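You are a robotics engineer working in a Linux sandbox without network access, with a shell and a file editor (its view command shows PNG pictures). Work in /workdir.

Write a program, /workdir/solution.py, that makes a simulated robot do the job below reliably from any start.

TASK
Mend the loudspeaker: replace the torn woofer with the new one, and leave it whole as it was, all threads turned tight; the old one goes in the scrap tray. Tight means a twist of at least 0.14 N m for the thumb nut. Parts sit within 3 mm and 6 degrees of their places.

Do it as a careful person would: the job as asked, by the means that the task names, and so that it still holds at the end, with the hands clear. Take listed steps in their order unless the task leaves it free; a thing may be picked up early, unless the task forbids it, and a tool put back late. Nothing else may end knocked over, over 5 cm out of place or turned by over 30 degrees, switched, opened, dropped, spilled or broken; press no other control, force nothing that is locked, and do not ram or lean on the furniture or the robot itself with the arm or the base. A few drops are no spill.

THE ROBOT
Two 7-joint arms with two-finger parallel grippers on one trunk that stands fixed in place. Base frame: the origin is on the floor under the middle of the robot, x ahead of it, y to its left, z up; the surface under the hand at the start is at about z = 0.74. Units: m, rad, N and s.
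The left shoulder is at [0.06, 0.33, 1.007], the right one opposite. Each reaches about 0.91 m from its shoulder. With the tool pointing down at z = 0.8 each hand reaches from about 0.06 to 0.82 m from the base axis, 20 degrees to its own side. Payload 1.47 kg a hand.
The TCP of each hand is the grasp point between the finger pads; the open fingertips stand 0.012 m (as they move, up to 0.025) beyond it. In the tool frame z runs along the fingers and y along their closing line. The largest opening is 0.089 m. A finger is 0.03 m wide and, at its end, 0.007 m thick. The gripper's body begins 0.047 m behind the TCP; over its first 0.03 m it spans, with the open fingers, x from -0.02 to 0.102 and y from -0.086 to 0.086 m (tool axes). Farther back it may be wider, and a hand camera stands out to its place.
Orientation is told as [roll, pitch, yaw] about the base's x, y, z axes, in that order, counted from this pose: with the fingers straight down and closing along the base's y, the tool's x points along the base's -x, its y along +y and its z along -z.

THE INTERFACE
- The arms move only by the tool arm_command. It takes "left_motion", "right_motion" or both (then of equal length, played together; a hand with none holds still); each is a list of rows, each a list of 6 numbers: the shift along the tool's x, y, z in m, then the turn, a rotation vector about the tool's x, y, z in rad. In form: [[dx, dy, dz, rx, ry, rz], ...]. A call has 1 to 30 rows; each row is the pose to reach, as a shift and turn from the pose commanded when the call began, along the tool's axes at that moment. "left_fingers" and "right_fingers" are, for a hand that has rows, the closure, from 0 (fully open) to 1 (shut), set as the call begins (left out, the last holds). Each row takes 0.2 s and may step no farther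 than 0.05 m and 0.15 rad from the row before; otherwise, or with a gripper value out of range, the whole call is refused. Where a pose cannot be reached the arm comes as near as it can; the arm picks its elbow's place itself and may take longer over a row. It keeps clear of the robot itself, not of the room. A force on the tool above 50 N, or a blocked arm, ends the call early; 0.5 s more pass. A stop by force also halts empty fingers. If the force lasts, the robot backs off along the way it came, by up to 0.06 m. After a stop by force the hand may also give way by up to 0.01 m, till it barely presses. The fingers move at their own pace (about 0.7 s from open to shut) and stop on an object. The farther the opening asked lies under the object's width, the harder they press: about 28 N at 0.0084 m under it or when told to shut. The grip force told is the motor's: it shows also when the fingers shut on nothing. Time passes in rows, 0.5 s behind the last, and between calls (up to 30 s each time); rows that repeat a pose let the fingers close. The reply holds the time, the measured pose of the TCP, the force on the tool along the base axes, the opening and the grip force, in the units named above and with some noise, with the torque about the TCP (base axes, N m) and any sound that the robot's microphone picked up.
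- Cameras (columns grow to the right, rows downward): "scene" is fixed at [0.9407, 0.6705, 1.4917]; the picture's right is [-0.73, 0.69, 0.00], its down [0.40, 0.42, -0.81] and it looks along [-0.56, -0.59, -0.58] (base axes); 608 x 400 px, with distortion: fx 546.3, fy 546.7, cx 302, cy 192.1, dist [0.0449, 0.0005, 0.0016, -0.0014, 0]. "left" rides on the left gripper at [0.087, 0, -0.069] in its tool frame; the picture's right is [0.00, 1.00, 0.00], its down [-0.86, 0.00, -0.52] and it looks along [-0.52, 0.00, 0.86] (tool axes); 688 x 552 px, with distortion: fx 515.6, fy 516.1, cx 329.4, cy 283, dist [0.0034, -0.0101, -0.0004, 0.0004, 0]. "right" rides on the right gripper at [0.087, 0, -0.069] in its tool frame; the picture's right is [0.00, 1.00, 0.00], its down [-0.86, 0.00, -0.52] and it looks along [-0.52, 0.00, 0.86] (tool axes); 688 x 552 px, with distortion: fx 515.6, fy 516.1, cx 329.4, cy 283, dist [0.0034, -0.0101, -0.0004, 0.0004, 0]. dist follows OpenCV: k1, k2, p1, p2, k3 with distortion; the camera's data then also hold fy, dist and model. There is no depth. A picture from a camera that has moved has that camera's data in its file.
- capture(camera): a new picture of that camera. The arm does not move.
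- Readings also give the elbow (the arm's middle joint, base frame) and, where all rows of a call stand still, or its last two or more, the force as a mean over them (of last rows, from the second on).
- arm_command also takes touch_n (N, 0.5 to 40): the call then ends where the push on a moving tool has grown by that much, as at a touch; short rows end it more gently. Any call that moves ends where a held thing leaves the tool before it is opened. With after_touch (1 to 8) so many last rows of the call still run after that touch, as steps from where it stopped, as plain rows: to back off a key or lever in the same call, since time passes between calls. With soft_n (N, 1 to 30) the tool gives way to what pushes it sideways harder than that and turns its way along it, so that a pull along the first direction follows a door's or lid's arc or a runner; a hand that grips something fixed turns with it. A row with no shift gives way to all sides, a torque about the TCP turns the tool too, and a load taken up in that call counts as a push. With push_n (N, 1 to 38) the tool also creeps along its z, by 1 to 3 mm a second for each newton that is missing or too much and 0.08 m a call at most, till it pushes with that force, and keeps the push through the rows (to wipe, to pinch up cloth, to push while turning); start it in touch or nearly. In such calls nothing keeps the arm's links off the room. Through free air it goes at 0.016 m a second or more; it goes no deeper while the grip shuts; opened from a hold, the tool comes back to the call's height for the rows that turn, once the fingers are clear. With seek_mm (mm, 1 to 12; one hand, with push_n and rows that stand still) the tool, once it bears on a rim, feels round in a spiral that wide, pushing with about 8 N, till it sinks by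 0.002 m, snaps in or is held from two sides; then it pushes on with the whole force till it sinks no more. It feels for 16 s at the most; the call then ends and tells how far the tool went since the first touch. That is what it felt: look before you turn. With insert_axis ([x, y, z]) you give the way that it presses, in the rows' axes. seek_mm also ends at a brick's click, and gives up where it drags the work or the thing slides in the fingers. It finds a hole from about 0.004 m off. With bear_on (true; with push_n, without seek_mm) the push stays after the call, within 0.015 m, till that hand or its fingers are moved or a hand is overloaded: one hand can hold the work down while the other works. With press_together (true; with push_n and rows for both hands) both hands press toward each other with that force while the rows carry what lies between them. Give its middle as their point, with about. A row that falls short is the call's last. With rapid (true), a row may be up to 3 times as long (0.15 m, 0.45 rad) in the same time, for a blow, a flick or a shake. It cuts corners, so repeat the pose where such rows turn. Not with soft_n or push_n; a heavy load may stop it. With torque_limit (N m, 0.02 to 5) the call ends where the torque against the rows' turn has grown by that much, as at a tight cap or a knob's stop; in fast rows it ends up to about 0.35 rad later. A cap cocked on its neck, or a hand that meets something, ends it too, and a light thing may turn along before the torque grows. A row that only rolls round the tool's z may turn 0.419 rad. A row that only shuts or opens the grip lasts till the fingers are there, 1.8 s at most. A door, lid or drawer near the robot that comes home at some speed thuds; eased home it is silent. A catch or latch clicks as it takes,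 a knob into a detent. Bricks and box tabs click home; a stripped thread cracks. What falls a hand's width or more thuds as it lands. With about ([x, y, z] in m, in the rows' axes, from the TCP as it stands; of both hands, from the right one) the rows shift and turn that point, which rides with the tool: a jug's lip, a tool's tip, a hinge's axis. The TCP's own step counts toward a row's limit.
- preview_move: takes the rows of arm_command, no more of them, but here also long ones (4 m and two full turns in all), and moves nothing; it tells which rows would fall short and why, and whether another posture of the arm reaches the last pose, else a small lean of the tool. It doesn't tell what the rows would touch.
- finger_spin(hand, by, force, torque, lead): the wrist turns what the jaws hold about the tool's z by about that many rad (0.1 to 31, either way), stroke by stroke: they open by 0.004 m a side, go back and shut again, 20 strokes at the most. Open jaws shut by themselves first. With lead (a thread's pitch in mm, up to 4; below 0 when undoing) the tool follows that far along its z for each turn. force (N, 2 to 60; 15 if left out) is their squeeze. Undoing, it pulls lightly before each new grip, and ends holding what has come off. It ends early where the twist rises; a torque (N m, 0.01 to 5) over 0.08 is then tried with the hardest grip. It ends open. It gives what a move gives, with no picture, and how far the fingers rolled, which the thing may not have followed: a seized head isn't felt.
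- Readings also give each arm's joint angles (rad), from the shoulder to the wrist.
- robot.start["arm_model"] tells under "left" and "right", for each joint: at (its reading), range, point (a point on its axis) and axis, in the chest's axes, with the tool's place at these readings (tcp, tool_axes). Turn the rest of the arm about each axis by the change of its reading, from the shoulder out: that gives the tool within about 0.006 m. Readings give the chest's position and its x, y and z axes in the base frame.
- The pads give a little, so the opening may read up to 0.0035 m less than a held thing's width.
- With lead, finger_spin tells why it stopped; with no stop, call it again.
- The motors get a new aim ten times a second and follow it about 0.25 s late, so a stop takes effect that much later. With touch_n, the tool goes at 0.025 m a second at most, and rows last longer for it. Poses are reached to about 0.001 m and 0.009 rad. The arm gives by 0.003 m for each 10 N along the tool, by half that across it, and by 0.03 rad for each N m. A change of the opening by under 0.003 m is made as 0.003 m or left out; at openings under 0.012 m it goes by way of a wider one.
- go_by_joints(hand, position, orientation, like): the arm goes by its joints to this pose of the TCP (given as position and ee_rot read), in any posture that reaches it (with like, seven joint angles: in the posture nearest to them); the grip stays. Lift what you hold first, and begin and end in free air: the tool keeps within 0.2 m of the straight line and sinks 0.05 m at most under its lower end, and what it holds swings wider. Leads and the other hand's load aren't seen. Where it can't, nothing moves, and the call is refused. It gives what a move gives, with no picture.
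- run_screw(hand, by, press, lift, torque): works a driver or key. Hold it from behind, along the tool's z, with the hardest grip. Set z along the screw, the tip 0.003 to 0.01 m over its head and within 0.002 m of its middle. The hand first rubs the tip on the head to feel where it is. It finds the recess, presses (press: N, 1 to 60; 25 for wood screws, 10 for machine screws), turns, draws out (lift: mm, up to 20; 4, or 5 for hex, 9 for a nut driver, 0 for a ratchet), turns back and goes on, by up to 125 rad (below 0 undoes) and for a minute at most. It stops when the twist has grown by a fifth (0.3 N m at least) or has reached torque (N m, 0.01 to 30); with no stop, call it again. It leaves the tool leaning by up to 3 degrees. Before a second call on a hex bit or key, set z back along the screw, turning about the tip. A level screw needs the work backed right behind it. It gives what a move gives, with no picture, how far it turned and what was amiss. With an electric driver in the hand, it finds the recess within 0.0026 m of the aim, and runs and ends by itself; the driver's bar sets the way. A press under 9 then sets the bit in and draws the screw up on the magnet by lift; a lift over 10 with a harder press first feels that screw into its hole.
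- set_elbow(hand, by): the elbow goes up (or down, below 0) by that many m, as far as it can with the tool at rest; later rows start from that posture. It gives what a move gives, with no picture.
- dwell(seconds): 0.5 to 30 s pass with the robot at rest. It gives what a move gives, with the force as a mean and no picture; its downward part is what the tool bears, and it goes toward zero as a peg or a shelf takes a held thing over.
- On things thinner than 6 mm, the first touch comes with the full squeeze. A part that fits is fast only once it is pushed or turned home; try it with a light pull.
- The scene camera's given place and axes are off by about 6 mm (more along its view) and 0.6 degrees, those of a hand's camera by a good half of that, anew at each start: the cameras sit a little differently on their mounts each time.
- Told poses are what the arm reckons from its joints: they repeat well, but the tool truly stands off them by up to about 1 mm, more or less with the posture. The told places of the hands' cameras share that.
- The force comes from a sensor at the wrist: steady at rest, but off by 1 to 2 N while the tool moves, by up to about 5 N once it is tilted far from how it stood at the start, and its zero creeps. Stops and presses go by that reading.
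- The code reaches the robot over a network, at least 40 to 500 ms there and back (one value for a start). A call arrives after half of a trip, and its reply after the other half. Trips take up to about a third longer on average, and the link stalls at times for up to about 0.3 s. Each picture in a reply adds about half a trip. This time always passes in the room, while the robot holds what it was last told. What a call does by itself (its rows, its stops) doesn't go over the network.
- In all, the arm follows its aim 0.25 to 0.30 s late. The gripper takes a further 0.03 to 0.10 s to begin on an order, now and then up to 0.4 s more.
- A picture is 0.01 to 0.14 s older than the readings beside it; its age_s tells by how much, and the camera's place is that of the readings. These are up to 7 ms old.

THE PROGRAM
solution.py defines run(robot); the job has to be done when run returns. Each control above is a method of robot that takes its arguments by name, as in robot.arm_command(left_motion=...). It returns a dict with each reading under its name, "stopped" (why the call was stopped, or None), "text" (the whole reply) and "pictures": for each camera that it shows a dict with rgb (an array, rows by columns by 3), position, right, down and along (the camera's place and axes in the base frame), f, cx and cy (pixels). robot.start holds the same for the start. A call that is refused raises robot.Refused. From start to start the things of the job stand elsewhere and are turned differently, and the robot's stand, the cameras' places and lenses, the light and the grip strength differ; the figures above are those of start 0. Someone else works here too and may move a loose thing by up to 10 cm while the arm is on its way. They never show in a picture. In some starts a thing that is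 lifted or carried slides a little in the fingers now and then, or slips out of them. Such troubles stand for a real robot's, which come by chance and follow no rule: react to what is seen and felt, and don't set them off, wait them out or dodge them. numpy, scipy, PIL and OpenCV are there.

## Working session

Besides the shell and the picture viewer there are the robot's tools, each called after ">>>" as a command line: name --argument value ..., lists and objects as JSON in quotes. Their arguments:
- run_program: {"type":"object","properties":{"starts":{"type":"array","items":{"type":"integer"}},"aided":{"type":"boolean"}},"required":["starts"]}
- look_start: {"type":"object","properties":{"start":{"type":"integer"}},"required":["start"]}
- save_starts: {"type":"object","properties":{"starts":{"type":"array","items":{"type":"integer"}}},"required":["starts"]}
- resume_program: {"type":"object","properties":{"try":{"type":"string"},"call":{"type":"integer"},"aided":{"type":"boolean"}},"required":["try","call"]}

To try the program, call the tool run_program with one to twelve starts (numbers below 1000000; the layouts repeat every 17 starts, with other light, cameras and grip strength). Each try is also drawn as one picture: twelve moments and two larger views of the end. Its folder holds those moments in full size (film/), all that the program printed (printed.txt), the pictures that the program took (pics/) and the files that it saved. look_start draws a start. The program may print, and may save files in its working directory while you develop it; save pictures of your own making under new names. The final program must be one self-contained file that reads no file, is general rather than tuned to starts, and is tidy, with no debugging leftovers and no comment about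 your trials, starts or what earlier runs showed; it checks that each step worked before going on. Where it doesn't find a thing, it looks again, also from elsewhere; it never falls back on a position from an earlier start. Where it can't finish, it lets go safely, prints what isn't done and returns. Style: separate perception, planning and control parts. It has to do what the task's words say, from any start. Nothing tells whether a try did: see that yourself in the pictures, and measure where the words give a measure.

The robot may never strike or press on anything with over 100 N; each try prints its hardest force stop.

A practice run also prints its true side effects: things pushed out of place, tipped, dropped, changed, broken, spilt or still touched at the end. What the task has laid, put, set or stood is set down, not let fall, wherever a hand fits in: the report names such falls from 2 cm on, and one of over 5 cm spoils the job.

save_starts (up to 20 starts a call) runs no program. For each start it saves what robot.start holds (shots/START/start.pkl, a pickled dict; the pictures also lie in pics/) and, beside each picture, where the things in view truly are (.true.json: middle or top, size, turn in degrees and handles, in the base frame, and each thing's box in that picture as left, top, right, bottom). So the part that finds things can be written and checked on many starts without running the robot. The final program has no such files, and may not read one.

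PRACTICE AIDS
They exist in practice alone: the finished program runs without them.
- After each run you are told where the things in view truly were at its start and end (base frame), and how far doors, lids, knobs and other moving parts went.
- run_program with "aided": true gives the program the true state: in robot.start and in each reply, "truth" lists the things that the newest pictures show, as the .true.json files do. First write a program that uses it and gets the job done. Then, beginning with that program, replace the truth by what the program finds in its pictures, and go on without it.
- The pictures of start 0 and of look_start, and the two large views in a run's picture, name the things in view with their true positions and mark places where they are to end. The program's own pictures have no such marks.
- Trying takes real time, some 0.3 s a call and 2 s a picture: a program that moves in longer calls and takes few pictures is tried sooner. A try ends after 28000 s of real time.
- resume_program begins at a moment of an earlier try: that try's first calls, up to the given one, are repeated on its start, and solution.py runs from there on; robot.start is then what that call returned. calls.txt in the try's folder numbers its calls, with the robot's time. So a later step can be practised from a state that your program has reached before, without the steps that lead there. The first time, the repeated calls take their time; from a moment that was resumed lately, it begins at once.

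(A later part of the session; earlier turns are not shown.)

```bash
cd /workdir && cat src/c_plan.py src/d_arm.py
```

```text
# --------------------------------------------------------------------------
# Planning
#
# A hand's pose has its origin in the TCP, z up along the fingers, y along
# their closing line and x pointing away from the hand's camera.
# --------------------------------------------------------------------------

SHOULDER = np.array([0.06, 0.33, 1.007])
STRETCH = 0.643             # the farthest that the wrist is taken from the shoulder
NEAREST = 0.25              # the nearest that the TCP is brought to it
WRIST_LIMIT = 2.8
CRUISE = 0.118              # height over the baffle at which the empty hand travels
NUT_REACH = 0.692           # how far from the shoulder a nut can be worked on
PARKING = np.array([[x, side * y, 0.0] for x, y in ((-0.062, 0.056), (0.078, 0.040), (0.145, 0.055), (0.11, 0.058))
                    for side in (-1, 1)])


def bearing(point):
    return float(np.arctan2(point[1] - SHOULDER[1], point[0] - SHOULDER[0]))


def wrist_angle(hand):
    """The hand's turn from the way it stands with the wrist in the middle of its range."""
    return wrap(hand.yaw - bearing(hand.p) - np.pi)


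def upright_hand(point, wrist=0.0):
    return Pose.level(point, bearing(point) + np.pi + wrist)


def slack(hand):
    """How much farther the arm could stretch at this pose of the hand."""
    x, y, z = hand.lifted(0.247).inverse().point(SHOULDER)
    return STRETCH - np.hypot(np.hypot(x, y) - 0.076, z)


def within_reach(hand):
    for _ in range(5):
        outward = min(slack(hand), 0) + max(NEAREST - apart(hand.p, SHOULDER), 0)
        hand = hand.shifted(outward * heading(bearing(hand.p)))
    return hand


def viewing_pose(point, height, wrist):
    """The hand, height over the point, placed so that the point shows in the middle of its picture."""
    hand = upright_hand(point + height * UP, wrist)
    return within_reach(hand.nudged([0.087 - 0.445 * (height + 0.069), 0, 0, 0, 0, 0]))


def line(start, end, stride, spin):
    """Poses from start to end, turning by spin about the vertical."""
    lean = Rotation.from_matrix(start.R.T @ turn(-spin * UP) @ end.R).as_rotvec()
    count = int(max(np.linalg.norm(end.p - start.p) / stride, (abs(spin) + np.linalg.norm(lean)) / 0.14)) + 1
    return [Pose(start.p + t * (end.p - start.p), turn(t * spin * UP) @ start.R @ turn(t * lean))
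            for t in np.arange(1, count + 1) / count]


def grip_pose(part, pose, spin, lean=0.0):
    """The hand on a part, turned by spin about the part's axis and leaning away from its camera."""
    pinch = pose.nudged([0, 0, part.grip - PADS, 0, 0, spin]).nudged([0, 0, 0, 0, lean, 0])
    return pinch.nudged([-0.012 * lean, 0, PADS, 0, 0, 0])


def body_room(hand, cabinet):
    """The gap between the gripper's body and the cabinet with what stands on it."""
    outline = hand.point([[x, y, 0.047] for x in (-0.11, -0.045, 0.025) for y in (-0.07, 0, 0.07)])
    over = outline[:, 2] - cabinet.p[2] - FLANGE - KNOB_TOP
    return np.maximum(from_cabinet(cabinet, outline), np.where(over > 0, 1.0, -1.0)).min()


def finger_room(hand, obstacles):
    """The gap between the fingers, opened for a nut, and round obstacles given as (middle, radius)."""
    gaps = [1.0]
    for middle, radius in obstacles:
        x, y, _ = np.abs(hand.inverse().point(middle))
        gaps.append(outside(x - 0.015, y - 0.024) - radius)
    return min(gaps)


def awkwardness(hand, cabinet):
    wrist = abs(wrist_angle(hand))
    return wrist + 20 * max(wrist - 2.2, 0) + 200 * max(0.02 - body_room(hand, cabinet), 0)


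def ear_spin(part, pose, target, cabinet, lean=0.0):
    """The best of the three grips that have one of the part's ears toward the hand's camera."""
    return min(THIRDS + np.pi, key=lambda spin: sum(awkwardness(grip_pose(part, place, spin, lean), cabinet)
                                                    for place in (pose, target) if place is not None))


def standing_pose(point, hold, cabinet):
    """The level pose at the point in which a held part is best put down."""
    def cost(pose):
        hand = pose @ hold.inverse()
        return awkwardness(hand, cabinet) + 1000 * max(-slack(hand), 0)
    return min((Pose.level(point, yaw) for yaw in np.radians(np.arange(0, 360, 5))), key=cost)


def nut_yaw(point, wrist, cabinet, obstacles):
    """The hand's yaw for a nut at point: clear of all obstacles, and otherwise near the wrist angle given."""
    def cost(angle):
        hand = upright_hand(point + NUT.grip * UP, angle)
        room = min(finger_room(hand, obstacles), body_room(hand, cabinet) - 0.01)
        return abs(angle - wrist) + 1000 * max(0.006 - room, 0)
    return upright_hand(point, min(np.linspace(-2.3, 2.3, 47), key=cost)).yaw


def stroke_range(middle, radial, way):
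    """Start and length of the longest wrist stroke on a nut, turning left (way 1) or right (way -1).

    middle is the yaw with the wrist in the middle of its range. The fingers come down
    on both sides of the nut along the guard's rim, where its wires leave room for them.
    """
    starts = middle - way * np.linspace(WRIST_LIMIT, 0, 60)
    start = starts[np.abs(np.cos(starts - radial)) > 0.8][0]
    return start, middle + way * WRIST_LIMIT - start


def parking_place(cabinet, point, others):
    """The nearest free place for a nut on the baffle."""
    places = [place for place in cabinet.point(PARKING)
              if apart(place, SHOULDER) < NUT_REACH + 0.005 and all(apart(place, other) > 0.032 for other in others)]
    return min(places, key=lambda place: apart(place, point), default=None)


def is_parked(cabinet, point):
    """Whether a nut stands on the baffle, safe from its edges and clear of guard and woofer."""
    return (from_cabinet(cabinet, point) < -0.009 and apart(point, cabinet.p) > 0.073
            and all(apart(point, stud) > 0.024 for stud in cabinet.point(STUDS)))


def way_round(cabinet, start, end):
    """Points for a nut's foot from over start to over end that keep beside the guard, not over it."""
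    a, b = (cabinet.inverse().point(point) for point in (start, end))
    first = np.arctan2(a[1], a[0])
    sweep = wrap(np.arctan2(b[1], b[0]) - first)
    short = abs(sweep) < 0.7 and apart(start, end) < 0.06
    height = STUD_HEIGHT + 0.005 if short else NUT_LOOSE + NUT_HEIGHT + 0.005
    shares = np.linspace(0, 1, int(abs(sweep) / 0.7) + 2)
    radii = (1 - shares) * np.hypot(*a[:2]) + shares * np.hypot(*b[:2])
    return [cabinet.point(radius * heading(first + share * sweep) + height * UP) for share, radius in zip(shares, radii)]


def table_place(table, nearest_x):
    """The free place on the table that is nearest to the cabinet, or None."""
    places = table.clear_places(0.085)
    ranges = np.linalg.norm((places - SHOULDER)[:, :2], axis=1)
    fine = (from_cabinet(table.cabinet, places) > 0.125) & (places[:, 0] > nearest_x) & (ranges > 0.3) & (ranges < 0.7)
    costs = np.linalg.norm(places - table.centre, axis=1) + 2 * np.maximum(ranges - 0.64, 0)
    return places[fine][costs[fine].argmin()] if fine.any() else None


def scrap_plan(tray):
    """Where the old woofer is to stand in the tray, and how far the hand must lean to reach that place."""
    middle = tray.p + (TRAY_FLOOR + WOOFER_DEPTH) * UP
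    for lean, short in ((0, 0), (0, 0.01), (0, 0.02), (0.25, 0.01), (0.4, 0.015), (0.5, 0.02), (0.6, 0.035)):
        place = upright_hand(middle - short * heading(bearing(middle)))
        if slack(grip_pose(OLD_WOOFER, place, 0.0, lean)) > 0:
            return place.p, lean
    return None, 0.0


def sits_at(part, pose, seat):
    """Whether a woofer or the guard is down on its studs."""
    return (apart(pose.p, seat.p) < 0.0025 and abs(pose.p[2] - seat.p[2]) < 0.002 and pose.tilt < 0.04
            and abs(wrap(pose.yaw - seat.yaw, part.period)) < 0.06)


def stands_in(tray, woofer):
    x, y, z = tray.inverse().point(woofer.p)
    return max(abs(x), abs(y)) < TRAY_HALF - 0.035 and z < TRAY_FLOOR + WOOFER_DEPTH + 0.008


# --------------------------------------------------------------------------
# Control: one arm
# --------------------------------------------------------------------------

TOOL_AXES = np.diag([-1.0, 1.0, -1.0])      # between the hand's axes and the tool's, either way
OPEN = 0.089
STILL = np.zeros(6)
WRIST_SHARE = 0.94          # of a turn of the hand; the rest of the arm does the remainder

# A held part, its pose in the hand's frame, and the step from its fitted pose to its true one.
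Load = namedtuple("Load", "part hold bias")


class Trouble(Exception):
    """A step did not go as planned."""


class Arm:
    def __init__(self, robot, side):
        self.robot, self.side = robot, side
        self.mount = np.zeros(6)
        self.load = None
        self._read(robot.start)
        self.aim = self.pose

    def _read(self, reply):
        mine = {key.split("_", 1)[1]: value for key, value in reply.items() if key.startswith(self.side + "_")}
        self.pose = Pose(np.array(mine["position"]), Rotation.from_euler("xyz", mine["ee_rot"]).as_matrix())
        self.force = np.array(mine.get("mean force", mine["contact_force"]))
        self.twist = mine["moment"][2]
        self.opening = mine["grip_width"]
        self.wrist = mine["joint angles"][6]
        self.stopped = reply["stopped"]

    def call(self, control, aim=None, **arguments):
        """Run one of the robot's controls; aim is the pose that it commands if it runs to its end."""
        try:
            reply = getattr(self.robot, control)(**arguments)
        except self.robot.Refused as refusal:
            raise Trouble(f"the robot refused a move ({refusal})") from None
        self._read(reply)
        short = "out of reach" in reply["text"]
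        astray = aim is None or np.linalg.norm(aim.p - self.pose.p) > 0.004
        self.aim = self.pose if astray or short or self.stopped else aim
        if self.load and self.opening < self.load.part.width / 2:
            raise Trouble(f"the {self.load.part.name} slipped out of the fingers")
        if short and astray:
            raise Trouble("a pose was out of reach")

    def play(self, rows, opening=None, **options):
        """Run rows given in the hand's axes. Tells whether a stop that was asked for ended them."""
        arguments = {self.side + "_motion": [(np.reshape(row, (2, 3)) @ TOOL_AXES).ravel().tolist() for row in rows]}
        if opening is not None:
            arguments[self.side + "_fingers"] = 1 - opening / OPEN
        self.call("arm_command", None if "push_n" in options else self.aim.nudged(rows[-1]), **arguments, **options)
        if self.stopped and not options:
            raise Trouble(f"the arm was {self.stopped}")
        return bool(self.stopped)

    def follow(self, poses, opening=None, **options):
        for first in range(0, len(poses), 22):
            steps = [self.aim.inverse() @ pose for pose in poses[first:first + 22]]
            rows = [np.r_[step.p, Rotation.from_matrix(step.R).as_rotvec()] for step in steps]
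            if self.play(rows, opening, **options):
                return True
        return False

    def middle_yaw(self, point):
        """The hand's yaw at the point with the wrist in the middle of its range."""
        return self.aim.yaw + wrap(bearing(point) - bearing(self.aim.p)) - self.wrist / WRIST_SHARE

    def move(self, target, opening=None, stride=0.02, **options):
        """Go straight to the target, turning the way that keeps the wrist in its range."""
        spin, middle = wrap(target.yaw - self.aim.yaw), self.middle_yaw(target.p)
        if abs(spin) > 0.2:
            spin = middle + wrap(target.yaw - middle) - self.aim.yaw
        return self.follow(line(self.aim, target, stride, spin), opening, **options)

    def feel(self, target, force, stride=0.001):
        """Go toward the target till something is touched. Tells whether it was."""
        return self.move(target, stride=stride, touch_n=force)

    def settle(self, target):
        """Go to a target close by, and take out what is left of the miss."""
        self.move(target)
        for _ in range(4):
            miss = target.p - self.pose.p
            twist = Rotation.from_matrix(target.R @ self.pose.R.T).as_rotvec()
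            if np.linalg.norm(miss) < 0.0005 and np.linalg.norm(twist) < 0.012:
                break
            self.follow([Pose(self.aim.p + 0.8 * miss, turn(0.8 * twist) @ self.aim.R)])
        self.aim = target

    def fingers(self, opening):
        self.play([STILL], opening)

    def grip(self, part):
        self.fingers(0.0)
        if abs(self.opening - part.width) > 0.004:
            raise Trouble(f"the fingers did not shut on the {part.name}")

    def straighten(self, point):
        """Take the hand to the point in the posture that leaves the wrist its whole range."""
        hand = upright_hand(point)
        self.call("go_by_joints", hand, hand=self.side, position=[float(value) for value in point],
                  orientation=[0.0, 0.0, hand.yaw], like=[-bearing(point), 0.1, 0.0, 1.8, 0.0, 1.2, 0.0])

    def picture(self):
        shot = self.robot.capture(camera=self.side)["pictures"][self.side]
        return Picture(shot, self.mount, self.opening)
```

```bash
cd /workdir && cat src/e_bench.py
```

```text
# --------------------------------------------------------------------------
# Control: looking for things, picking them up and putting them down
# --------------------------------------------------------------------------

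RIGHT_REST = np.array([0.25, -0.45, 1.1])
LOOKOUT = np.array([0.40, 0.36, 1.2])
WORKSPACE = np.array([0.55, 0.1, TABLE_Z])
SWEEP = ((0.6, 0.4), (0.6, 0.1), (0.55, -0.2), (0.35, -0.1), (0.35, 0.3))
NUT_OPENING = 0.028


class Bench:
    """The left arm at the table, with what it knows of the things there."""

    def __init__(self, robot):
        self.robot = robot
        self.arm = Arm(robot, "left")
        self.baffle = TABLE_Z + CABINET_HEIGHT
        self.cabinet = None
        self.places = {}        # by name: where a thing was last seen or left
        self.rests = {}         # by name: where a woofer or the guard can be put back
        self.views, self.viewed, self.viewpoint = [], None, None

    # Looking

    def hop(self, target, opening=None, height=None):
        """Rise to travelling height, go across, and come down to the target."""
        arm, height = self.arm, height or self.baffle + CRUISE
        if arm.aim.p[2] < height - 0.005:
            arm.move(within_reach(Pose(at_height(arm.aim.p, height), arm.aim.R)))
        over = within_reach(Pose(at_height(target.p, max(height, target.p[2])), target.R))
        arm.move(over, opening, stride=0.025 if arm.load else 0.04)
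        if np.linalg.norm(over.p - target.p) > 0.0001:
            arm.move(target)

    def view(self, point, height, wrist):
        self.hop(viewing_pose(point, height, wrist), OPEN)
        return self.arm.picture()

    def two_views(self, point):
        """Close pictures of the point from two sides; the last ones, if the arm has not stirred since."""
        if self.viewpoint is not self.arm.aim or np.linalg.norm(point - self.viewed) > 0.1:
            height = max(CRUISE, self.baffle + CRUISE - point[2])
            wrists = sorted((-1.3, 1.3), key=lambda wrist: abs(wrist - self.arm.wrist))
            self.views = [self.view(point, height, wrist) for wrist in wrists]
            self.viewed, self.viewpoint = point, self.arm.aim
        return self.views

    def scene(self):
        self.hop(upright_hand(LOOKOUT))
        return Picture(self.robot.capture(camera="scene")["pictures"]["scene"])

    def survey(self, near):
        """Ever wider views, each with the middle and the radius of the ground that it shows."""
        if near is not None:
            for wrist in (2.3, -1.0):
                yield self.view(at_height(near.p, self.baffle), 0.22, wrist), near.p, 0.17
        yield self.scene(), WORKSPACE, 0.55
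        for point in SWEEP:
            yield self.view(at_height(point, self.baffle), 0.25, 2.3 * (point[0] > 0.5)), point, 0.25

    def levels(self, part):
        """The heights at which the part may stand."""
        table = self.baffle - CABINET_HEIGHT
        if part is SCRAP_TRAY:
            return [table]
        if part.name == CABINET.name:
            return [self.baffle]
        if part in NUTS or part is GUARD:
            return [self.baffle + 0.004, table + 0.002]
        return [table + WOOFER_DEPTH + 0.002, self.baffle, self.baffle + WOOFER_DEPTH]

    def leads(self, part):
        """Poses at which the part may be, the likeliest first."""
        near = self.places.get(part.name)
        if near is not None:
            yield near
        for picture, centre, radius in self.survey(near):
            seen = ranked(s for z in self.levels(part) for s in detect(picture, part, at_height(centre, z), radius))
            yield from (s.pose for s in seen[:4] if s.agreement > 0.5)

    def other_nuts(self, nut):
        return [self.places[other.name].p for other in NUTS if other is not nut and other.name in self.places]

    def find(self, part):
        others = self.other_nuts(part) if part in NUTS else []
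        for lead in self.leads(part):
            if all(apart(lead.p, other) > 0.012 for other in others):
                pose = recognise(self.two_views(lead.p), part, lead, others)
                if pose is not None:
                    self.places[part.name] = pose
                    return pose
        raise Trouble(f"the {part.name} is nowhere to be seen")

    def look_at_cabinet(self):
        pose = self.find(CABINET)
        if apart(pose.p, self.viewed) > 0.02:
            self.viewpoint = None
            pose = self.find(CABINET)
        pose = cabinet_exactly(self.views, Pose.level(at_height(pose.p, self.baffle), pose.yaw))
        self.cabinet = self.places[CABINET.name] = Pose.level(at_height(pose.p, self.baffle), pose.yaw)

    def free_place(self):
        table = TableMap(self.cabinet)
        nearest_x = min(pose.p[0] for pose in self.places.values())
        beyond = self.cabinet.shifted([0.05, 0.15, 0.0])
        for picture, _, _ in self.survey(beyond):
            table.add(picture)
            place = table_place(table, nearest_x)
            if place is not None:
                return place
        raise Trouble("there is no free place on the table")

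    # Getting ready

    def clear_the_way(self):
        right = Arm(self.robot, "right")
        right.follow(line(right.aim, Pose(RIGHT_REST, right.aim.R), 0.035, 0.0))
        self.arm.straighten(LOOKOUT)

    def calibrate(self):
        """Fit the hand camera's mount to views of the loudspeaker from all sides, and feel its height."""
        arm = self.arm
        for lead in self.leads(LOUDSPEAKER):
            far = self.view(at_height(lead.p, self.baffle), 0.19, 0.0)
            rough = detect(far, LOUDSPEAKER, at_height(lead.p, self.baffle), 0.06)
            if not rough or rough[0].agreement < 0.5:
                continue
            guess = Pose.level(at_height(rough[0].pose.p, self.baffle), rough[0].pose.yaw)
            pictures = [far] + [self.view(guess.p, CRUISE, wrist) for wrist in (-2.4, -0.8, 0.8, 2.4)]
            found = refine(pictures, LOUDSPEAKER.edges, guess, CABINET.spread(1e-5), narrowing(20), calibrate=True)
            if found.agreement > 0.7:
                break
        else:
            raise Trouble("the loudspeaker is nowhere to be seen")
        knob = Pose.level(found.pose.p + (FLANGE + KNOB_TOP + fingertip(0.0)) * UP, arm.aim.yaw)
        arm.fingers(0.0)
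        arm.move(knob.lifted(0.015))
        if not arm.feel(knob.lifted(-0.015), 2.5) or abs(arm.pose.p[2] - knob.p[2]) > 0.01:
            raise Trouble("the guard's knob is not where it was seen")
        self.baffle += arm.pose.p[2] - knob.p[2] + 0.0005
        guess = Pose(at_height(found.pose.p, self.baffle), found.pose.R)
        found = refine(pictures, LOUDSPEAKER.edges, guess, CABINET.spread(1e-5), narrowing(8), calibrate=True)
        arm.mount = far.mount
        self.cabinet = self.places[CABINET.name] = found.pose

    # Handling

    def close_on(self, part, pose, spin, lean=0.0):
        """Come down on the part, with a last look from close by, and shut the fingers. Gives its pose."""
        arm = self.arm
        self.hop(grip_pose(part, pose, spin, lean).lifted(0.04), part.width + (0.008 if part in NUTS else 0.011))
        seen = refine([arm.picture()], part.edges, pose, part.spread(0.0001), narrowing(8))
        if seen.agreement < 0.5:
            raise Trouble(f"the {part.name} is no longer where it was")
        grip = grip_pose(part, seen.pose, spin, lean)
        arm.settle(grip.lifted(0.025))
        if not arm.feel(grip, 5, stride=0.004):
            arm.settle(grip)
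        elif np.linalg.norm(arm.pose.p - grip.p) > 0.003:
            raise Trouble(f"the fingers met something on the way to the {part.name}")
        arm.grip(part)
        return seen.pose

    def pick(self, part, pose, spin, lean=0.0):
        arm = self.arm
        if pose.tilt < 0.04:
            pose = Pose.level(pose.p, pose.yaw)
        pose = self.close_on(part, pose, spin, lean)
        hold = arm.pose.inverse() @ pose
        hold = hold.shifted([0, -hold.p[1], 0])
        seen = pose_in_hand(arm.picture(), part, arm.pose, arm.pose @ hold)
        bias = seen.pose.inverse() @ arm.pose @ hold
        if seen.agreement < 0.5 or np.linalg.norm(bias.p) > 0.003 or bias.tilt > 0.1:
            bias = Pose.level(np.zeros(3))
        arm.load = Load(part, hold, bias)
        if arm.feel(arm.aim.shifted(0.016 * UP), 14, stride=0.004):
            arm.move(arm.aim.shifted([0, 0, -0.001]))
            arm.load = None
            raise Trouble(f"the {part.name} is caught")

    def held_pose(self):
        return self.arm.pose @ self.arm.load.hold

    def hand_for(self, pose):
        return pose @ self.arm.load.hold.inverse()

    def check_hold(self):
        """Look whether the load has slid in the fingers, and allow for it. Tells whether it has."""
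        arm = self.arm
        part, hold, bias = arm.load
        seen = pose_in_hand(arm.picture(), part, arm.pose, arm.pose @ hold @ bias.inverse())
        now = arm.pose.inverse() @ seen.pose @ bias
        change = hold.inverse() @ now
        shift, swing = (0.002, 0.14) if part in NUTS else (0.001, 0.02)
        slid = seen.agreement > 0.5 and (np.linalg.norm(change.p) > shift or change.tilt > swing)
        if slid:
            arm.load = Load(part, now, bias)
        return slid

    def carry(self, target, gap):
        """Take the held woofer or guard, clear over the nuts, to gap above the target."""
        part, hold, _ = self.arm.load
        clear = self.baffle + NUT_HEIGHT + 0.012 + (0.0 if part is GUARD else WOOFER_DEPTH)
        over = Pose(at_height(target.p, clear if gap is None else target.p[2] + gap), target.R)
        self.hop(self.hand_for(over), height=clear - (target.R @ hold.R.T @ hold.p)[2])
        if self.check_hold():
            self.arm.move(self.hand_for(over))

    def let_go(self):
        arm, part = self.arm, self.arm.load.part
        self.places[part.name], arm.load = self.held_pose(), None
        arm.fingers(part.width + (0.008 if part in NUTS else 0.011))
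        arm.move(arm.aim.lifted(0.035))

    def lower_on(self, target, force):
        """Lower the load till it bears on something. Gives the gap that is left above the target."""
        for _ in range(2):
            touched = self.arm.feel(self.hand_for(target.lifted(-0.007)), force)
            gap = self.held_pose().p[2] - target.p[2]
            if not touched:
                raise Trouble(f"there is nothing under the {self.arm.load.part.name}")
            if gap < 0.002:
                break
        return gap

    def set_down(self, point):
        """Stand the held woofer or guard at the point."""
        part, hold, _ = self.arm.load
        target = standing_pose(point, hold, self.cabinet)
        self.carry(target, 0.035)
        if self.arm.feel(self.hand_for(target.lifted(0.007)), 4, stride=0.004) or self.lower_on(target, 3) > 0.007:
            raise Trouble(f"something is in the way under the {part.name}")
        self.let_go()

    def seat(self, seat):
        """Put the held woofer or guard down over the studs."""
        arm, part = self.arm, self.arm.load.part
        hover = Pose(at_height(seat.p, self.baffle + STUD_HEIGHT + 0.004), seat.R)
        self.carry(seat, None)
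        if arm.feel(self.hand_for(hover), 4, stride=0.004):
            raise Trouble(f"something is in the way under the {part.name}")
        self.check_hold()
        arm.settle(self.hand_for(hover))
        if not arm.feel(self.hand_for(seat.lifted(-0.005)), 4):
            raise Trouble(f"there is nothing under the {part.name}")
        if self.held_pose().p[2] - seat.p[2] > 0.0015:
            arm.play([STILL] * 3, push_n=8, seek_mm=3)
        if self.held_pose().p[2] - seat.p[2] > 0.003:
            raise Trouble(f"the {part.name} does not go down over the studs")
        self.let_go()

    def obstacles(self, nut):
        """What the fingers must keep clear of on the baffle."""
        return ([(stud, 0.003) for stud in self.cabinet.point(STUDS)] + [(self.cabinet.p, 0.04)]
                + [(other, 0.011) for other in self.other_nuts(nut)])

    def pick_nut(self, nut, pose, wrist):
        if abs(pose.p[2] - self.baffle) < 0.003:
            pose = Pose(at_height(pose.p, self.baffle), pose.R)
        self.pick(nut, pose, nut_yaw(pose.p, wrist, self.cabinet, self.obstacles(nut)) - pose.yaw)

    def carry_nut(self, point, yaw):
        """Take the held nut round the guard to the point, where the hand has the yaw given."""
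        arm = self.arm
        foot = arm.load.hold.p
        way = way_round(self.cabinet, self.held_pose().p, point)
        for index, waypoint in enumerate(way + [point]):
            hand = Pose.level(waypoint, yaw if index else arm.aim.yaw)
            arm.move(Pose(hand.point(-foot), hand.R), stride=0.015)

    def park_nut(self):
        nut = self.arm.load.part
        place = parking_place(self.cabinet, self.held_pose().p, self.other_nuts(nut))
        if place is None:
            raise Trouble("there is no room for a nut on the baffle")
        self.carry_nut(place + 0.006 * UP, nut_yaw(place, self.arm.wrist, self.cabinet, self.obstacles(nut)))
        if self.lower_on(Pose(place, self.held_pose().R), 2) > 0.006:
            raise Trouble(f"something is in the way under the {nut.name}")
        self.let_go()

    def free_hand(self):
        """After a trouble: put back what is still held, or note where it fell."""
        arm = self.arm
        if arm.load and arm.opening < arm.load.part.width / 2:
            self.places[arm.load.part.name], arm.load = self.held_pose(), None
        if arm.load is None:
            if arm.opening < NUT_OPENING - 0.003:
                arm.fingers(NUT_OPENING)
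            return
        part = arm.load.part
        if part in NUTS:
            self.park_nut()
        elif from_cabinet(self.cabinet, self.rests[part.name].p) < 0:
            self.seat(self.rests[part.name])
        else:
            self.set_down(self.rests[part.name].p)

    def withdraw(self):
        """Let go of anything on whatever is below it, and take the hand clear."""
        arm = self.arm
        if arm.load and arm.opening > arm.load.part.width / 2:
            arm.feel(Pose(at_height(arm.aim.p, self.baffle - CABINET_HEIGHT + 0.02), arm.aim.R), 3, stride=0.003)
            self.let_go()
        arm.load = None
        self.free_hand()
        self.hop(upright_hand(LOOKOUT), OPEN)
```

```bash
cd /workdir && cat src/f_job.py src/z_dev.py; cat mk.sh lg.sh pt.py
```

```text
# --------------------------------------------------------------------------
# Control: the thumb nuts' threads
# --------------------------------------------------------------------------

LOWEST_GRIP = 0.0425        # TCP over the baffle; lower down the fingertips meet the guard
THREAD_TURNS = 40.0         # rad from a nut's seat to the top of its stud
SNUG, TIGHT = 0.08, 0.22    # N m
MOST_STROKES = 16


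class Thread:
    """Wrist strokes on a nut that stands on its stud. way is 1 to undo it and -1 to do it up."""

    def __init__(self, bench, nut, point, way):
        self.bench, self.arm, self.nut, self.way = bench, bench.arm, nut, way
        self.axis, self.foot = at_height(point, bench.baffle), point[2] - bench.baffle
        outward = point - bench.cabinet.p
        self.start, self.span = stroke_range(self.arm.middle_yaw(point), np.arctan2(outward[1], outward[0]), way)
        self.turned = 0.0
        self.free_force, self.free_twist = 0.0, 0.0

    def grip_pose(self):
        return Pose.level(self.axis + max(LOWEST_GRIP, self.foot + NUT.grip + 0.002) * UP, self.start)

    def zero_the_sensor(self):
        self.arm.play([STILL] * 3)
        self.free_force, self.free_twist = self.arm.force[2], self.arm.twist

    def take_hold(self):
        arm, grip = self.arm, self.grip_pose()
        self.bench.hop(grip.lifted(0.03), NUT_OPENING)
        arm.settle(grip.lifted(0.02))
        self.zero_the_sensor()
        if arm.feel(grip, 6, stride=0.004) and arm.pose.p[2] > grip.p[2] + 0.002:
            raise Trouble(f"the fingers met something on the way to the {self.nut.name}")
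        arm.settle(grip)
        arm.grip(self.nut)

    def stroke(self, angle, pull=False, **options):
        """Turn the nut, following its thread, and end with a light pull if asked. Tells whether it was stopped."""
        arm, before = self.arm, self.arm.pose.yaw
        count = int(abs(angle) / 0.41) + 1
        rows = [np.array([0, 0, PITCH * a / (2 * np.pi), 0, 0, a]) for a in angle * np.arange(1, count + 1) / count]
        stopped = arm.play(rows + [rows[-1] + [0, 0, 0.0025, 0, 0, 0]] * (3 * pull), **options)
        if arm.opening < NUT.width / 2:
            raise Trouble(f"the {self.nut.name} slipped out of the fingers")
        angle = self.way * ((self.way * (arm.pose.yaw - before) + 0.3) % (2 * np.pi) - 0.3) if stopped else angle
        self.turned += angle
        self.foot = np.clip(self.foot + PITCH * angle / (2 * np.pi), NUT_SEAT, NUT_LOOSE)
        return stopped

    def holds(self):
        """After a pull: whether the thread has held the nut back."""
        return self.arm.force[2] - self.free_force < -1.8

    def regrip(self):
        """Open, turn back clear over the guard, and take the nut again."""
        arm = self.arm
        arm.fingers(NUT_OPENING)
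        back, self.turned = -self.turned, 0.0
        back += wrap(self.start - arm.aim.yaw - back)
        place = arm.aim.inverse().point(self.grip_pose().p)
        count = int(abs(back) / 0.41) + 1
        rows = [[0, 0, 0.017, 0, 0, a] for a in back * np.arange(count + 1) / count]
        arm.play(rows + [np.r_[place + lift * UP, 0, 0, back] for lift in (0.017, 0.008, 0, 0)])
        if arm.force[2] - self.free_force > 8:
            raise Trouble(f"the fingers met something on the way to the {self.nut.name}")
        arm.grip(self.nut)

    def lift_off(self):
        arm = self.arm
        if arm.feel(arm.aim.lifted(0.004), 5, stride=0.002):
            raise Trouble(f"the {self.nut.name} is still caught on its stud")
        hold = Pose.level([0, 0, -NUT.grip - 0.002])
        arm.load = Load(self.nut, hold, Pose.level(np.zeros(3)))

    def undo(self):
        """Ends with the nut off its stud, in the fingers."""
        self.take_hold()
        for _ in range(MOST_STROKES):
            self.stroke(self.span, pull=True)
            if not self.holds():
                return self.lift_off()
            self.regrip()
        raise Trouble(f"the {self.nut.name} does not come off")

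    def engage(self):
        """With the fingers on a nut that rests on its stud: start the thread, or else take the nut up again."""
        arm = self.arm
        arm.load = None
        arm.move(arm.aim.lifted(-0.001))
        if not self.stroke(max(self.span, -4.5), pull=True, torque_limit=SNUG) and not self.holds():
            self.lift_off()
            raise Trouble(f"the {self.nut.name} did not take the thread")

    def tighten(self):
        """Turn on in small steps, reading the twist at rest. Gives the highest twist."""
        twists = []
        while len(twists) < 16 and max(twists, default=0.0) < TIGHT:
            self.stroke(-0.06)
            twists.append(self.arm.twist - self.free_twist)
        return max(twists)

    def do_up(self):
        """Ends with the nut tight and the fingers open."""
        arm = self.arm
        self.take_hold()
        if self.foot > NUT_LOOSE - 0.002:
            self.engage()
            self.regrip()
        for _ in range(MOST_STROKES):
            snug = self.stroke(self.span, torque_limit=SNUG)
            self.regrip()
            if not snug:
                continue
            twist = self.tighten()
            if SNUG < twist < TIGHT:
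                self.regrip()
                arm.fingers(NUT_OPENING)
                arm.call("finger_spin", hand=arm.side, by=2.0, lead=1000 * PITCH, force=50, torque=TIGHT)
                twist = TIGHT if "torque asked" in (arm.stopped or "") else twist
            if twist >= TIGHT:
                arm.fingers(NUT_OPENING)
                return arm.move(arm.aim.lifted(0.03))
            self.regrip()
        raise Trouble(f"the {self.nut.name} does not come tight")


# --------------------------------------------------------------------------
# Control: the job
#
# Each step looks first. It tells True if it finds its work done; otherwise it
# acts and is run again, so that everything it does is checked by the next look.
# --------------------------------------------------------------------------

MOST_PASSES = 9


class Repair:
    def __init__(self, robot):
        self.bench = Bench(robot)
        self.home = None            # where the cabinet stood at first
        self.tight = set()

    def steps(self):
        yield "finding the loudspeaker and the new woofer", self.get_ready
        yield "bringing the nuts within reach", self.draw_near
        for index, nut in enumerate(NUTS):
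            yield f"taking off the {nut.name}", partial(self.take_off_nut, index)
        yield "taking off the guard", self.take_off_guard
        yield "putting the torn woofer in the scrap tray", self.scrap_woofer
        yield "fitting the new woofer", partial(self.fit, NEW_WOOFER, 0.0)
        yield "fitting the guard", partial(self.fit, GUARD, FLANGE)
        for index, nut in enumerate(NUTS):
            yield f"tightening the {nut.name}", partial(self.put_on_nut, index)
        yield "leaving the loudspeaker where it stood", self.push_back
        yield "seeing that the torn woofer is still in the scrap tray", self.scrap_woofer

    def achieve(self, step):
        reason = "it would not stay done"
        for _ in range(MOST_PASSES):
            try:
                self.bench.free_hand()
                if step():
                    return
            except Trouble as trouble:
                reason = str(trouble)
                print(f"Trouble: {reason}.")
        raise Trouble(reason)

    def get_ready(self):
        bench = self.bench
        if self.home is None:
            bench.calibrate()
            self.home = bench.cabinet
            bench.places[OLD_WOOFER.name] = self.home
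            bench.places[GUARD.name] = self.home.lifted(FLANGE)
            for nut, stud in zip(NUTS, self.home.point(STUDS)):
                bench.places[nut.name] = Pose.level(stud + NUT_SEAT * UP)
        new = bench.find(NEW_WOOFER)
        bench.rests[NEW_WOOFER.name] = bench.places[NEW_WOOFER.name] = Pose.level(
            new.p, self.home.yaw + wrap(new.yaw - self.home.yaw, NEW_WOOFER.period))
        bench.find(SCRAP_TRAY)
        return True

    def slide_cabinet(self, shift):
        """Draw the whole loudspeaker over the table by the guard's knob."""
        bench, arm = self.bench, self.bench.arm
        guard = bench.cabinet.lifted(FLANGE)
        across = np.arctan2(shift[1], shift[0]) + np.pi / 2 - guard.yaw
        spin = min((across, across + np.pi), key=lambda a: abs(wrist_angle(grip_pose(GUARD, guard, a))))
        bench.close_on(GUARD, guard, spin)
        give = 0.003 * shift / np.linalg.norm(shift)
        arm.move(arm.aim.shifted(shift + give), stride=0.003)
        arm.move(arm.aim.shifted(-give))
        arm.fingers(GUARD.width + 0.011)
        for part in (CABINET, OLD_WOOFER, GUARD):
            bench.places[part.name] = bench.places[part.name].shifted(shift)

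    def draw_near(self):
        self.bench.look_at_cabinet()
        farthest = max(self.bench.cabinet.point(STUDS), key=lambda stud: apart(stud, SHOULDER))
        excess = apart(farthest, SHOULDER) - NUT_REACH
        if excess > 0.002:
            self.slide_cabinet(-(excess + 0.003) * heading(bearing(farthest)))
        return excess <= 0.002

    def push_back(self):
        self.bench.look_at_cabinet()
        back = at_height(self.home.p - self.bench.cabinet.p, 0.0)
        if 0.02 < np.linalg.norm(back) < 0.08:
            self.slide_cabinet(back)
            return False
        return True

    def look_at_stud(self, index):
        """The stud's foot, and the pose of the nut on it or None."""
        bench = self.bench
        bench.look_at_cabinet()
        stud = bench.cabinet.point(STUDS[index])
        pose = nut_on_stud(bench.views, stud)
        if pose is not None:
            bench.places[NUTS[index].name] = pose
        return stud, pose

    def take_off_nut(self, index):
        bench, nut = self.bench, NUTS[index]
        _, pose = self.look_at_stud(index)
        if pose is not None:
            Thread(bench, nut, pose.p, 1).undo()
        else:
            pose = bench.find(nut)
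            if is_parked(bench.cabinet, pose.p):
                return True
            bench.pick_nut(nut, pose, 0.0)
        bench.park_nut()
        return False

    def take_off_guard(self):
        bench = self.bench
        if from_cabinet(bench.cabinet, bench.find(GUARD).p) > 0.06:
            bench.rests[GUARD.name] = bench.places[GUARD.name]
            return True
        place = bench.free_place()
        bench.look_at_cabinet()
        bench.rests[GUARD.name] = bench.cabinet.lifted(FLANGE)
        pose = bench.find(GUARD)
        bench.pick(GUARD, pose, ear_spin(GUARD, pose, None, bench.cabinet))
        bench.set_down(place)
        return False

    def scrap_woofer(self):
        bench = self.bench
        tray = bench.find(SCRAP_TRAY)
        pose = bench.find(OLD_WOOFER)
        if stands_in(tray, pose):
            return True
        place, lean = scrap_plan(tray)
        if place is None:
            raise Trouble("the scrap tray is out of reach")
        if pose.tilt < 0.04:
            bench.rests[OLD_WOOFER.name] = pose
        bench.pick(OLD_WOOFER, pose, ear_spin(OLD_WOOFER, pose, None, bench.cabinet, lean), lean)
        bench.set_down(place)
        return False

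    def fit(self, part, rise):
        bench = self.bench
        bench.look_at_cabinet()
        seat, pose = bench.cabinet.lifted(rise), bench.find(part)
        if sits_at(part, pose, seat):
            return True
        if pose.tilt < 0.04 and from_cabinet(bench.cabinet, pose.p) > 0.06:
            bench.rests[part.name] = pose
        bench.pick(part, pose, ear_spin(part, pose, seat, bench.cabinet))
        bench.seat(seat)
        return False

    def put_on_nut(self, index):
        bench, arm, nut = self.bench, self.bench.arm, NUTS[index]
        stud, pose = self.look_at_stud(index)
        if pose is None:
            self.tight.discard(index)
            bench.pick_nut(nut, bench.find(nut), 2.3)
            self.start_nut(nut, stud)
        elif index not in self.tight:
            Thread(bench, nut, pose.p, -1).do_up()
            self.tight.add(index)
        elif pose.p[2] - stud[2] < NUT_SEAT + 0.003:
            return True
        else:
            Thread(bench, nut, pose.p, 1).undo()
            bench.park_nut()
        return False

    def start_nut(self, nut, stud):
        """Set the held nut on the stud and give it its first turn."""
        bench, arm = self.bench, self.bench.arm
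        thread = Thread(bench, nut, stud + NUT_LOOSE * UP, -1)
        bench.carry_nut(stud + (STUD_HEIGHT + 0.004) * UP, thread.start)
        if bench.check_hold():
            raise Trouble(f"the {nut.name} has slid in the fingers")
        resting = Pose(stud + NUT_LOOSE * UP, turn((thread.start - arm.pose.yaw) * UP) @ bench.held_pose().R)
        resting = Pose.level(resting.p, resting.yaw)
        arm.settle(bench.hand_for(resting.lifted(0.005)))
        thread.zero_the_sensor()
        bench.lower_on(resting, 2)
        bench.places[nut.name] = resting
        thread.engage()
        arm.fingers(NUT_OPENING)


def run(robot):
    repair = Repair(robot)
    steps = list(repair.steps())
    try:
        repair.bench.clear_the_way()
        while steps:
            repair.achieve(steps[0][1])
            steps.pop(0)
    except Trouble as trouble:
        print(f"Stopped: {trouble}. Not done: " + "; ".join(name for name, _ in steps) + ".")
    try:
        repair.bench.withdraw()
    except Trouble as trouble:
        print(f"The hand could not be taken clear: {trouble}.")
    if not steps:
        print("The loudspeaker is mended and the torn woofer is in the scrap tray.")


# ---- development harness (not part of the final program) ----
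import pickle, traceback, time
np.set_printoptions(precision=4, suppress=True, linewidth=250)
_LOG = open('log.txt', 'w', buffering=1)
_S = dict(n=0, t=0.0, truth={}, meta=[])
def log(*a): print(*a, file=_LOG)
def _where():
    return '>'.join(f.name for f in traceback.extract_stack() if f.name in _NAMES)[-60:]
_NAMES = {n for c in (Bench, Thread, Repair) for n in vars(c)} - {'achieve', 'hop', '__init__'} | {'settle', 'feel', 'grip', 'fingers'}
def _true(reply):
    seen = {}
    for t in reply.get('truth') or []:
        if 'centre' in t: seen.setdefault(t['name'], []).append(t)
    _S['truth'] = seen
    return seen
def _tpose(name):
    key = {'cabinet': 'speaker cabinet', 'guard': 'wire guard'}.get(name, 'thumb nut' if 'nut' in name else name)
    out = []
    for t in _S['truth'].get(key, []):
        a = np.radians(t['yaw']); c = np.array(t['centre'])
        p = {'speaker cabinet': at_height(c - 0.042 * heading(a), 0.862), 'wire guard': c - 0.007 * heading(a) - 0.0185 * UP,
             'thumb nut': c - 0.009 * UP, 'scrap tray': at_height(c, 0.74)}.get(key, c - 0.007 * heading(a) + 0.0187 * UP)
        out.append((p, t['yaw'], t['tilt']))
    return out
def _cmp(name, pose):
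    ts = _tpose(name)
    if pose is None or not ts: return str(ts)
    p, y, tilt = min(ts, key=lambda t: np.linalg.norm(t[0] - pose.p))
    return 'p %s y %.1f tilt %.1f | err mm %s true yaw %s tilt %s' % (pose.p, np.degrees(pose.yaw), np.degrees(pose.tilt), (1000 * (pose.p - p)).round(1), y, tilt)
class _Robot:
    def __init__(s, robot): s.r = robot; s.start = robot.start; s.Refused = robot.Refused
    def __getattr__(s, name):
        def call(**kw):
            try: r = getattr(s.r, name)(**kw)
            except s.Refused as e: log('REFUSED', name, e, kw); raise
            _S['n'] += 1
            if name == 'capture':
                seen = _true(r); a = _S.get('bench').arm
                _S['meta'].append(dict(n=_S['n'], where=_where(), truth=r.get('truth'), mount=a.mount, opening=a.opening, pose=tuple(a.pose), cam=kw['camera'], load=a.load and (a.load.part.name, tuple(a.load.hold))))
                pickle.dump(_S['meta'], open('meta.pkl', 'wb'))
                log(_S['n'], 'pic', _where())
                return r
            side = 'right' if 'right_motion' in kw else 'left'
            extra = [l for l in r['text'].split('\n') if not l.startswith(('left_', 'right_', 'chest', 'clock', 'truth', 'left joints allow', 'right joints allow', 'stopped', 'stops so far'))]
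            f = r.get(side + '_mean force', r[side + '_contact_force'])
            log(_S['n'], 't%.0f' % r['clock'], _where(), 'p', np.array(r[side + '_position']), 'o', np.array(r[side + '_ee_rot']), 'F', np.array(f), 'Mz', r[side + '_moment'][2], 'w', r[side + '_grip_width'],
                'q7', r[side + '_joint angles'][6], ('STOP ' + r['stopped'].split(';')[0][11:70]) if r['stopped'] else '', extra or '')
            return r
        return call
def _wrap(owner, name, show):
    old = owner[name] if isinstance(owner, dict) else getattr(owner, name)
    def new(*a, **k):
        out = old(*a, **k)
        try: log('   #', name, show(out, *a))
        except Exception: log(traceback.format_exc())
        return out
    if isinstance(owner, dict): owner[name] = new
    else: setattr(owner, name, new)
_G = globals()
_wrap(_G, 'recognise', lambda o, pics, part, *a: (part.name, _cmp(part.name, o), o and round(judge(pics, part.edges, o).agreement, 2)))
_wrap(_G, 'cabinet_exactly', lambda o, pics, p: (_cmp('cabinet', o), [round(judge(pics, e, o).agreement, 2) for e in CABINET_STAGES]))
_wrap(_G, 'nut_on_stud', lambda o, pics, stud: (_cmp('nut', o), o and ((1000 * (o.p - stud)).round(1), round(judge(pics, NUT.edges, o).agreement, 2))))
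_wrap(_G, 'pose_in_hand', lambda o, pic, part, hand, e: (part.name, _cmp(part.name, o.pose), 'a %.2f' % o.agreement, 'change', (1000 * (e.inverse() @ o.pose).p).round(1), round(np.degrees((e.inverse() @ o.pose).tilt), 1)))
_wrap(Bench, 'close_on', lambda o, b, part, pose, *a: (part.name, 'moved', (1000 * (o.p - pose.p)).round(1)))
_wrap(Bench, 'calibrate', lambda o, b: (b.baffle, b.arm.mount))
_wrap(Bench, 'free_place', lambda o, b: o)
_wrap(Bench, 'check_hold', lambda o, b: o and 'SLID')
_wrap(_G, 'scrap_plan', lambda o, t: o)
_init = Trouble.__init__
Trouble.__init__ = lambda s, m: (log('TROUBLE', _S['n'], m), _init(s, m))[1]
_achieve = Repair.achieve
def _ach(s, step):
    _S['bench'] = s.bench
    log('== STEP', getattr(step, 'func', step).__name__, [getattr(a, 'name', a) for a in getattr(step, 'args', [])])
    return _achieve(s, step)
Repair.achieve = _ach
_run = run
def run(robot):
    try: _run(_Robot(robot))
    except Exception: log(traceback.format_exc()); print('EXC', traceback.format_exc()[-600:])
#!/bin/bash
cd /workdir; cat src/[a-f]_*.py > final.py
if [ "$1" = final ]; then cp final.py solution.py; else cat final.py src/z_dev.py $1 > solution.py; fi
python3 -m pyflakes final.py 2>/dev/null; cd tmp && python3 -c "exec(open('../solution.py').read())" && wc -l ../final.py
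#!/bin/bash
# usage: lg.sh run from to [width]
sed -n "$2,$3p" runs/$1/log.txt | sed -E 's/ +/ /g; s/\[ /[/g; s/ \]/]/g; s/ o \[(-?[0-9.]+) (-?[0-9.]+) (-?[0-9.]+)\]/ y\3/; s/np.float64//g; s/array//g; s/^([0-9]+ t[0-9]+) .*>([a-z_]+>[a-z_]+) p/\1 \2/; s/in row ([0-9]+) \(left hand\)/r\1/' | cut -c1-${4:-170}
import sys, glob, pickle, json, time
exec(open('src/a_head.py').read()+open('src/b_see.py').read())
from vw import loadv, sheet
np.set_printoptions(precision=4, suppress=True, linewidth=200)
def overlay(pic,items,sc=1.0,text=''):
    im=cv2.resize((255*(pic.shot['rgb']/255.)**0.7).astype(np.uint8),None,fx=sc,fy=sc,interpolation=cv2.INTER_CUBIC if sc>1 else cv2.INTER_AREA)
    cs,_=cv2.findContours(cv2.resize(pic.clear,None,fx=sc,fy=sc),cv2.RETR_LIST,cv2.CHAIN_APPROX_SIMPLE); cv2.drawContours(im,cs,-1,(255,0,255),1)
    for e,pose in items:
        for q in pic.trace(e,pose)[1]: cv2.circle(im,tuple((((q+.5)*sc-.5)*16).round().astype(int).tolist()),14,(0,255,0),-1,cv2.LINE_AA,4)
    cv2.putText(im,text,(4,14),0,0.45,(255,255,0),1)
    return im
def true_poses(tr,name):
    out=[]
    for t in tr:
        if t['name']!=name or ('centre' not in t and name!='scrap tray'): continue
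        a=np.radians(t['yaw']); c=np.array(t.get('centre',t.get('top')))
        if name=='speaker cabinet': p=at_height(c-0.042*heading(a),0.862)
        elif 'woofer' in name: p=c-0.007*heading(a)+0.0187*UP
        elif 'guard' in name: p=c-0.007*heading(a)-0.0185*UP
        elif 'nut' in name: p=c-0.009*UP
        else: p=at_height(c,0.74)
        out.append((Pose.level(p,a),t.get('tilt',0)))
    return out
def err(s,t,period):
    if s is None: return 'NONE'
    return '%5.1f %5.1fz %5.1f° a%.2f s%.2f'%(1000*apart(s.pose.p,t.p),1000*(s.pose.p[2]-t.p[2]),np.degrees(wrap(s.pose.yaw-t.yaw,period or 1e-9)),s.agreement,s.share)
```

```bash
cd /workdir && cat vw.py; ls runs | tail -8; grep -n "TROUBLE\|== STEP" runs/008_start15/log.txt | head -80; ./lg.sh 008_start0 25 60
```

```text
import sys, glob, pickle, cv2, numpy as np
def loadv(f):
    d = pickle.load(open(f,'rb')); d['pic']['rgb'] = cv2.imdecode(d['pic']['png'],1); return d
def sheet(ims, cols, out='tmp/m.png'):
    H=max(i.shape[0] for i in ims); W=max(i.shape[1] for i in ims)
    ims=[cv2.copyMakeBorder(i,0,H-i.shape[0],0,W-i.shape[1],0) for i in ims]
    while len(ims)%cols: ims.append(ims[0]*0)
    cv2.imwrite(out,np.vstack([np.hstack(ims[i:i+cols]) for i in range(0,len(ims),cols)])[:,:,::-1])
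if __name__=='__main__':
    cols=int(sys.argv[1]); sc=float(sys.argv[2]); ims=[]
    for pat in sys.argv[3:]:
        for f in sorted(glob.glob('runs/'+pat+'.pkl')):
            im=cv2.resize(loadv(f)['pic']['rgb'],None,fx=sc,fy=sc,interpolation=cv2.INTER_AREA)
            cv2.putText(im,f[5:-4],(4,14),0,0.45,(255,255,0),1); ims.append(im)
    sheet(ims,cols)
007_start2
007_start3
007_start4
007_start5
008_start0
008_start10
008_start13
008_start15
3:== STEP get_ready []
35:== STEP draw_near []
62:== STEP take_off_nut [0]
115:== STEP take_off_nut [1]
175:== STEP take_off_nut [2]
233:== STEP take_off_guard []
280:== STEP scrap_woofer []
328:== STEP fit ['new woofer', 0.0]
375:== STEP fit ['guard', 0.004]
417:== STEP put_on_nut [0]
450:TROUBLE 359 the first thumb nut is still caught on its stud
478:TROUBLE 383 the first thumb nut is still caught on its stud
499:TROUBLE 400 the first thumb nut is still caught on its stud
559:== STEP put_on_nut [1]
592:TROUBLE 477 the second thumb nut is still caught on its stud
616:TROUBLE 497 the second thumb nut is still caught on its stud
642:TROUBLE 519 the second thumb nut is still caught on its stud
699:== STEP put_on_nut [2]
733:TROUBLE 594 the third thumb nut is still caught on its stud
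753:TROUBLE 610 the third thumb nut is still caught on its stud
777:TROUBLE 630 the third thumb nut is still caught on its stud
831:== STEP push_back []
1084:TROUBLE 894 it would not stay done
23 t67 two_views>view [0.44 0.3802 0.9803] y2.032 F [0. -0.2 0.2] Mz -0.01 w 0.0888 q7 -1.098 
24 pic get_ready>find>two_views>view
 # recognise ('new woofer', 'p [0.4292 0.4017 0.7999] y 1.4 tilt 0.2 | err mm [0.8 -0.4 0.2] true yaw -119.0 tilt 0', 0.97)
25 t72 survey>scene [0.4005 0.359 1.1998] y-3.053 F [0. 0. -0.4] Mz 0.0 w 0.0888 q7 0.087 
26 pic get_ready>find>leads>survey>scene
27 t78 two_views>view [0.5542 -0.1373 0.9786] y-2.669 F [0. -0.4 0.1] Mz -0.01 w 0.0888 q7 1.274 
28 pic get_ready>find>two_views>view
29 t82 two_views>view [0.4823 -0.2026 0.9793] y1.007 F [0.3 0.1 -0.1] Mz -0.01 w 0.0888 q7 -1.105 
30 pic get_ready>find>two_views>view
 # recognise ('scrap tray', 'p [0.5175 -0.1777 0.7407] y 21.2 tilt 0.0 | err mm [1.5 0.3 0.7] true yaw -69.0 tilt 0', 0.97)
== STEP draw_near []
31 t88 two_views>view [0.618 0.1716 0.9799] y1.555 F [0.1 -0.1 0.1] Mz -0.02 w 0.0888 q7 -1.211 
32 pic draw_near>look_at_cabinet>find>two_views>view
33 t94 two_views>view [0.617 0.165 0.9796] y-2.125 F [0.2 -0.1 0.2] Mz -0.02 w 0.0888 q7 1.312 
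34 pic draw_near>look_at_cabinet>find>two_views>view
 # recognise ('cabinet', 'p [0.6187 0.1689 0.8618] y -77.3 tilt 0.0 | err mm [0.4 -0.1 -0.2] true yaw -78.0 tilt 0', 0.96)
 # cabinet_exactly ('p [0.6186 0.169 0.8617] y -77.3 tilt 0.0 | err mm [0.3 -0.1 -0.3] true yaw -78.0 tilt 0', [0.92, 0.73, 0.65])
== STEP take_off_nut [0]
 # recognise ('cabinet', 'p [0.6187 0.1689 0.8618] y -77.3 tilt 0.0 | err mm [0.4 -0.1 -0.2] true yaw -78.0 tilt 0', 0.96)
 # cabinet_exactly ('p [0.6186 0.169 0.8617] y -77.3 tilt 0.0 | err mm [0.3 -0.1 -0.3] true yaw -78.0 tilt 0', [0.92, 0.73, 0.65])
 # nut_on_stud ('[(([0.632, 0.108, 0.868]), -78.0, 0), (([0.664, 0.211, 0.868]), -78.0, 0), (([0.559, 0.188, 0.868]), -78.0, 0)]', None)
 # recognise ('first thumb nut', 'p [0.6321 0.1085 0.8679] y 0.0 tilt 0.0 | err mm [0.1 0.5 -0.1] true yaw -78.0 tilt 0', 0.88)
35 t106 pick>close_on [0.6322 0.1081 0.9803] y2.767 F [-0.1 0.4 -0.1] Mz -0.01 w 0.0288 q7 0.066 
36 t107 pick>close_on [0.6322 0.1083 0.9401] y2.77 F [0.1 0.1 0.9] Mz -0.02 w 0.0288 q7 0.075 
37 pic take_off_nut>pick_nut>pick>close_on
38 t108 close_on>settle [0.6324 0.1078 0.9253] y2.77 F [0. -0.1 0.3] Mz -0.01 w 0.0288 q7 0.077 
39 t109 close_on>settle [0.6322 0.1078 0.9249] y2.77 F [0. 0.1 0.2] Mz -0.01 w 0.0288 q7 0.077 
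40 t111 close_on>feel [0.6319 0.1079 0.8994] y2.77 F [0.4 -0.6 0.3] Mz -0.01 w 0.0288 q7 0.075 
41 t112 close_on>settle [0.6319 0.1079 0.8994] y2.77 F [0.5 -0.67 -0.23] Mz -0.02 w 0.0288 q7 0.075 
42 t113 close_on>settle [0.6319 0.1078 0.8996] y2.77 F [0.2 -0.2 0.] Mz -0.02 w 0.0288 q7 0.08 
43 t114 grip>fingers [0.632 0.1082 0.8995] y2.779 F [0.34 0.45 -0.01] Mz -0.01 w 0.0212 q7 0.089 
 # close_on ('first thumb nut', 'moved', ([-0.1, -0.7, 0.]))
44 pic take_off_nut>pick_nut>pick
 # pose_in_hand ('first thumb nut', 'p [0.633 0.1079 0.8683] y 0.0 tilt 1.0 | err mm [1. -0.1 0.3] true yaw -78.0 tilt 0', 'a 0.89', 'change', ([0.8, -0.3, 0.4]), (1.0))
45 t116 pick>feel [0.6305 0.1076 0.8998] y2.777 F [-3.2 0.9 0.3] Mz 0.0 w 0.0212 q7 0.089 STOP row 4 (left hand): the force on the tool changed by as much 
46 t117 pick_nut>pick [0.6305 0.1076 0.8998] y2.779 F [-2.9 0.8 0.] Mz 0.01 w 0.0212 q7 0.089 
```

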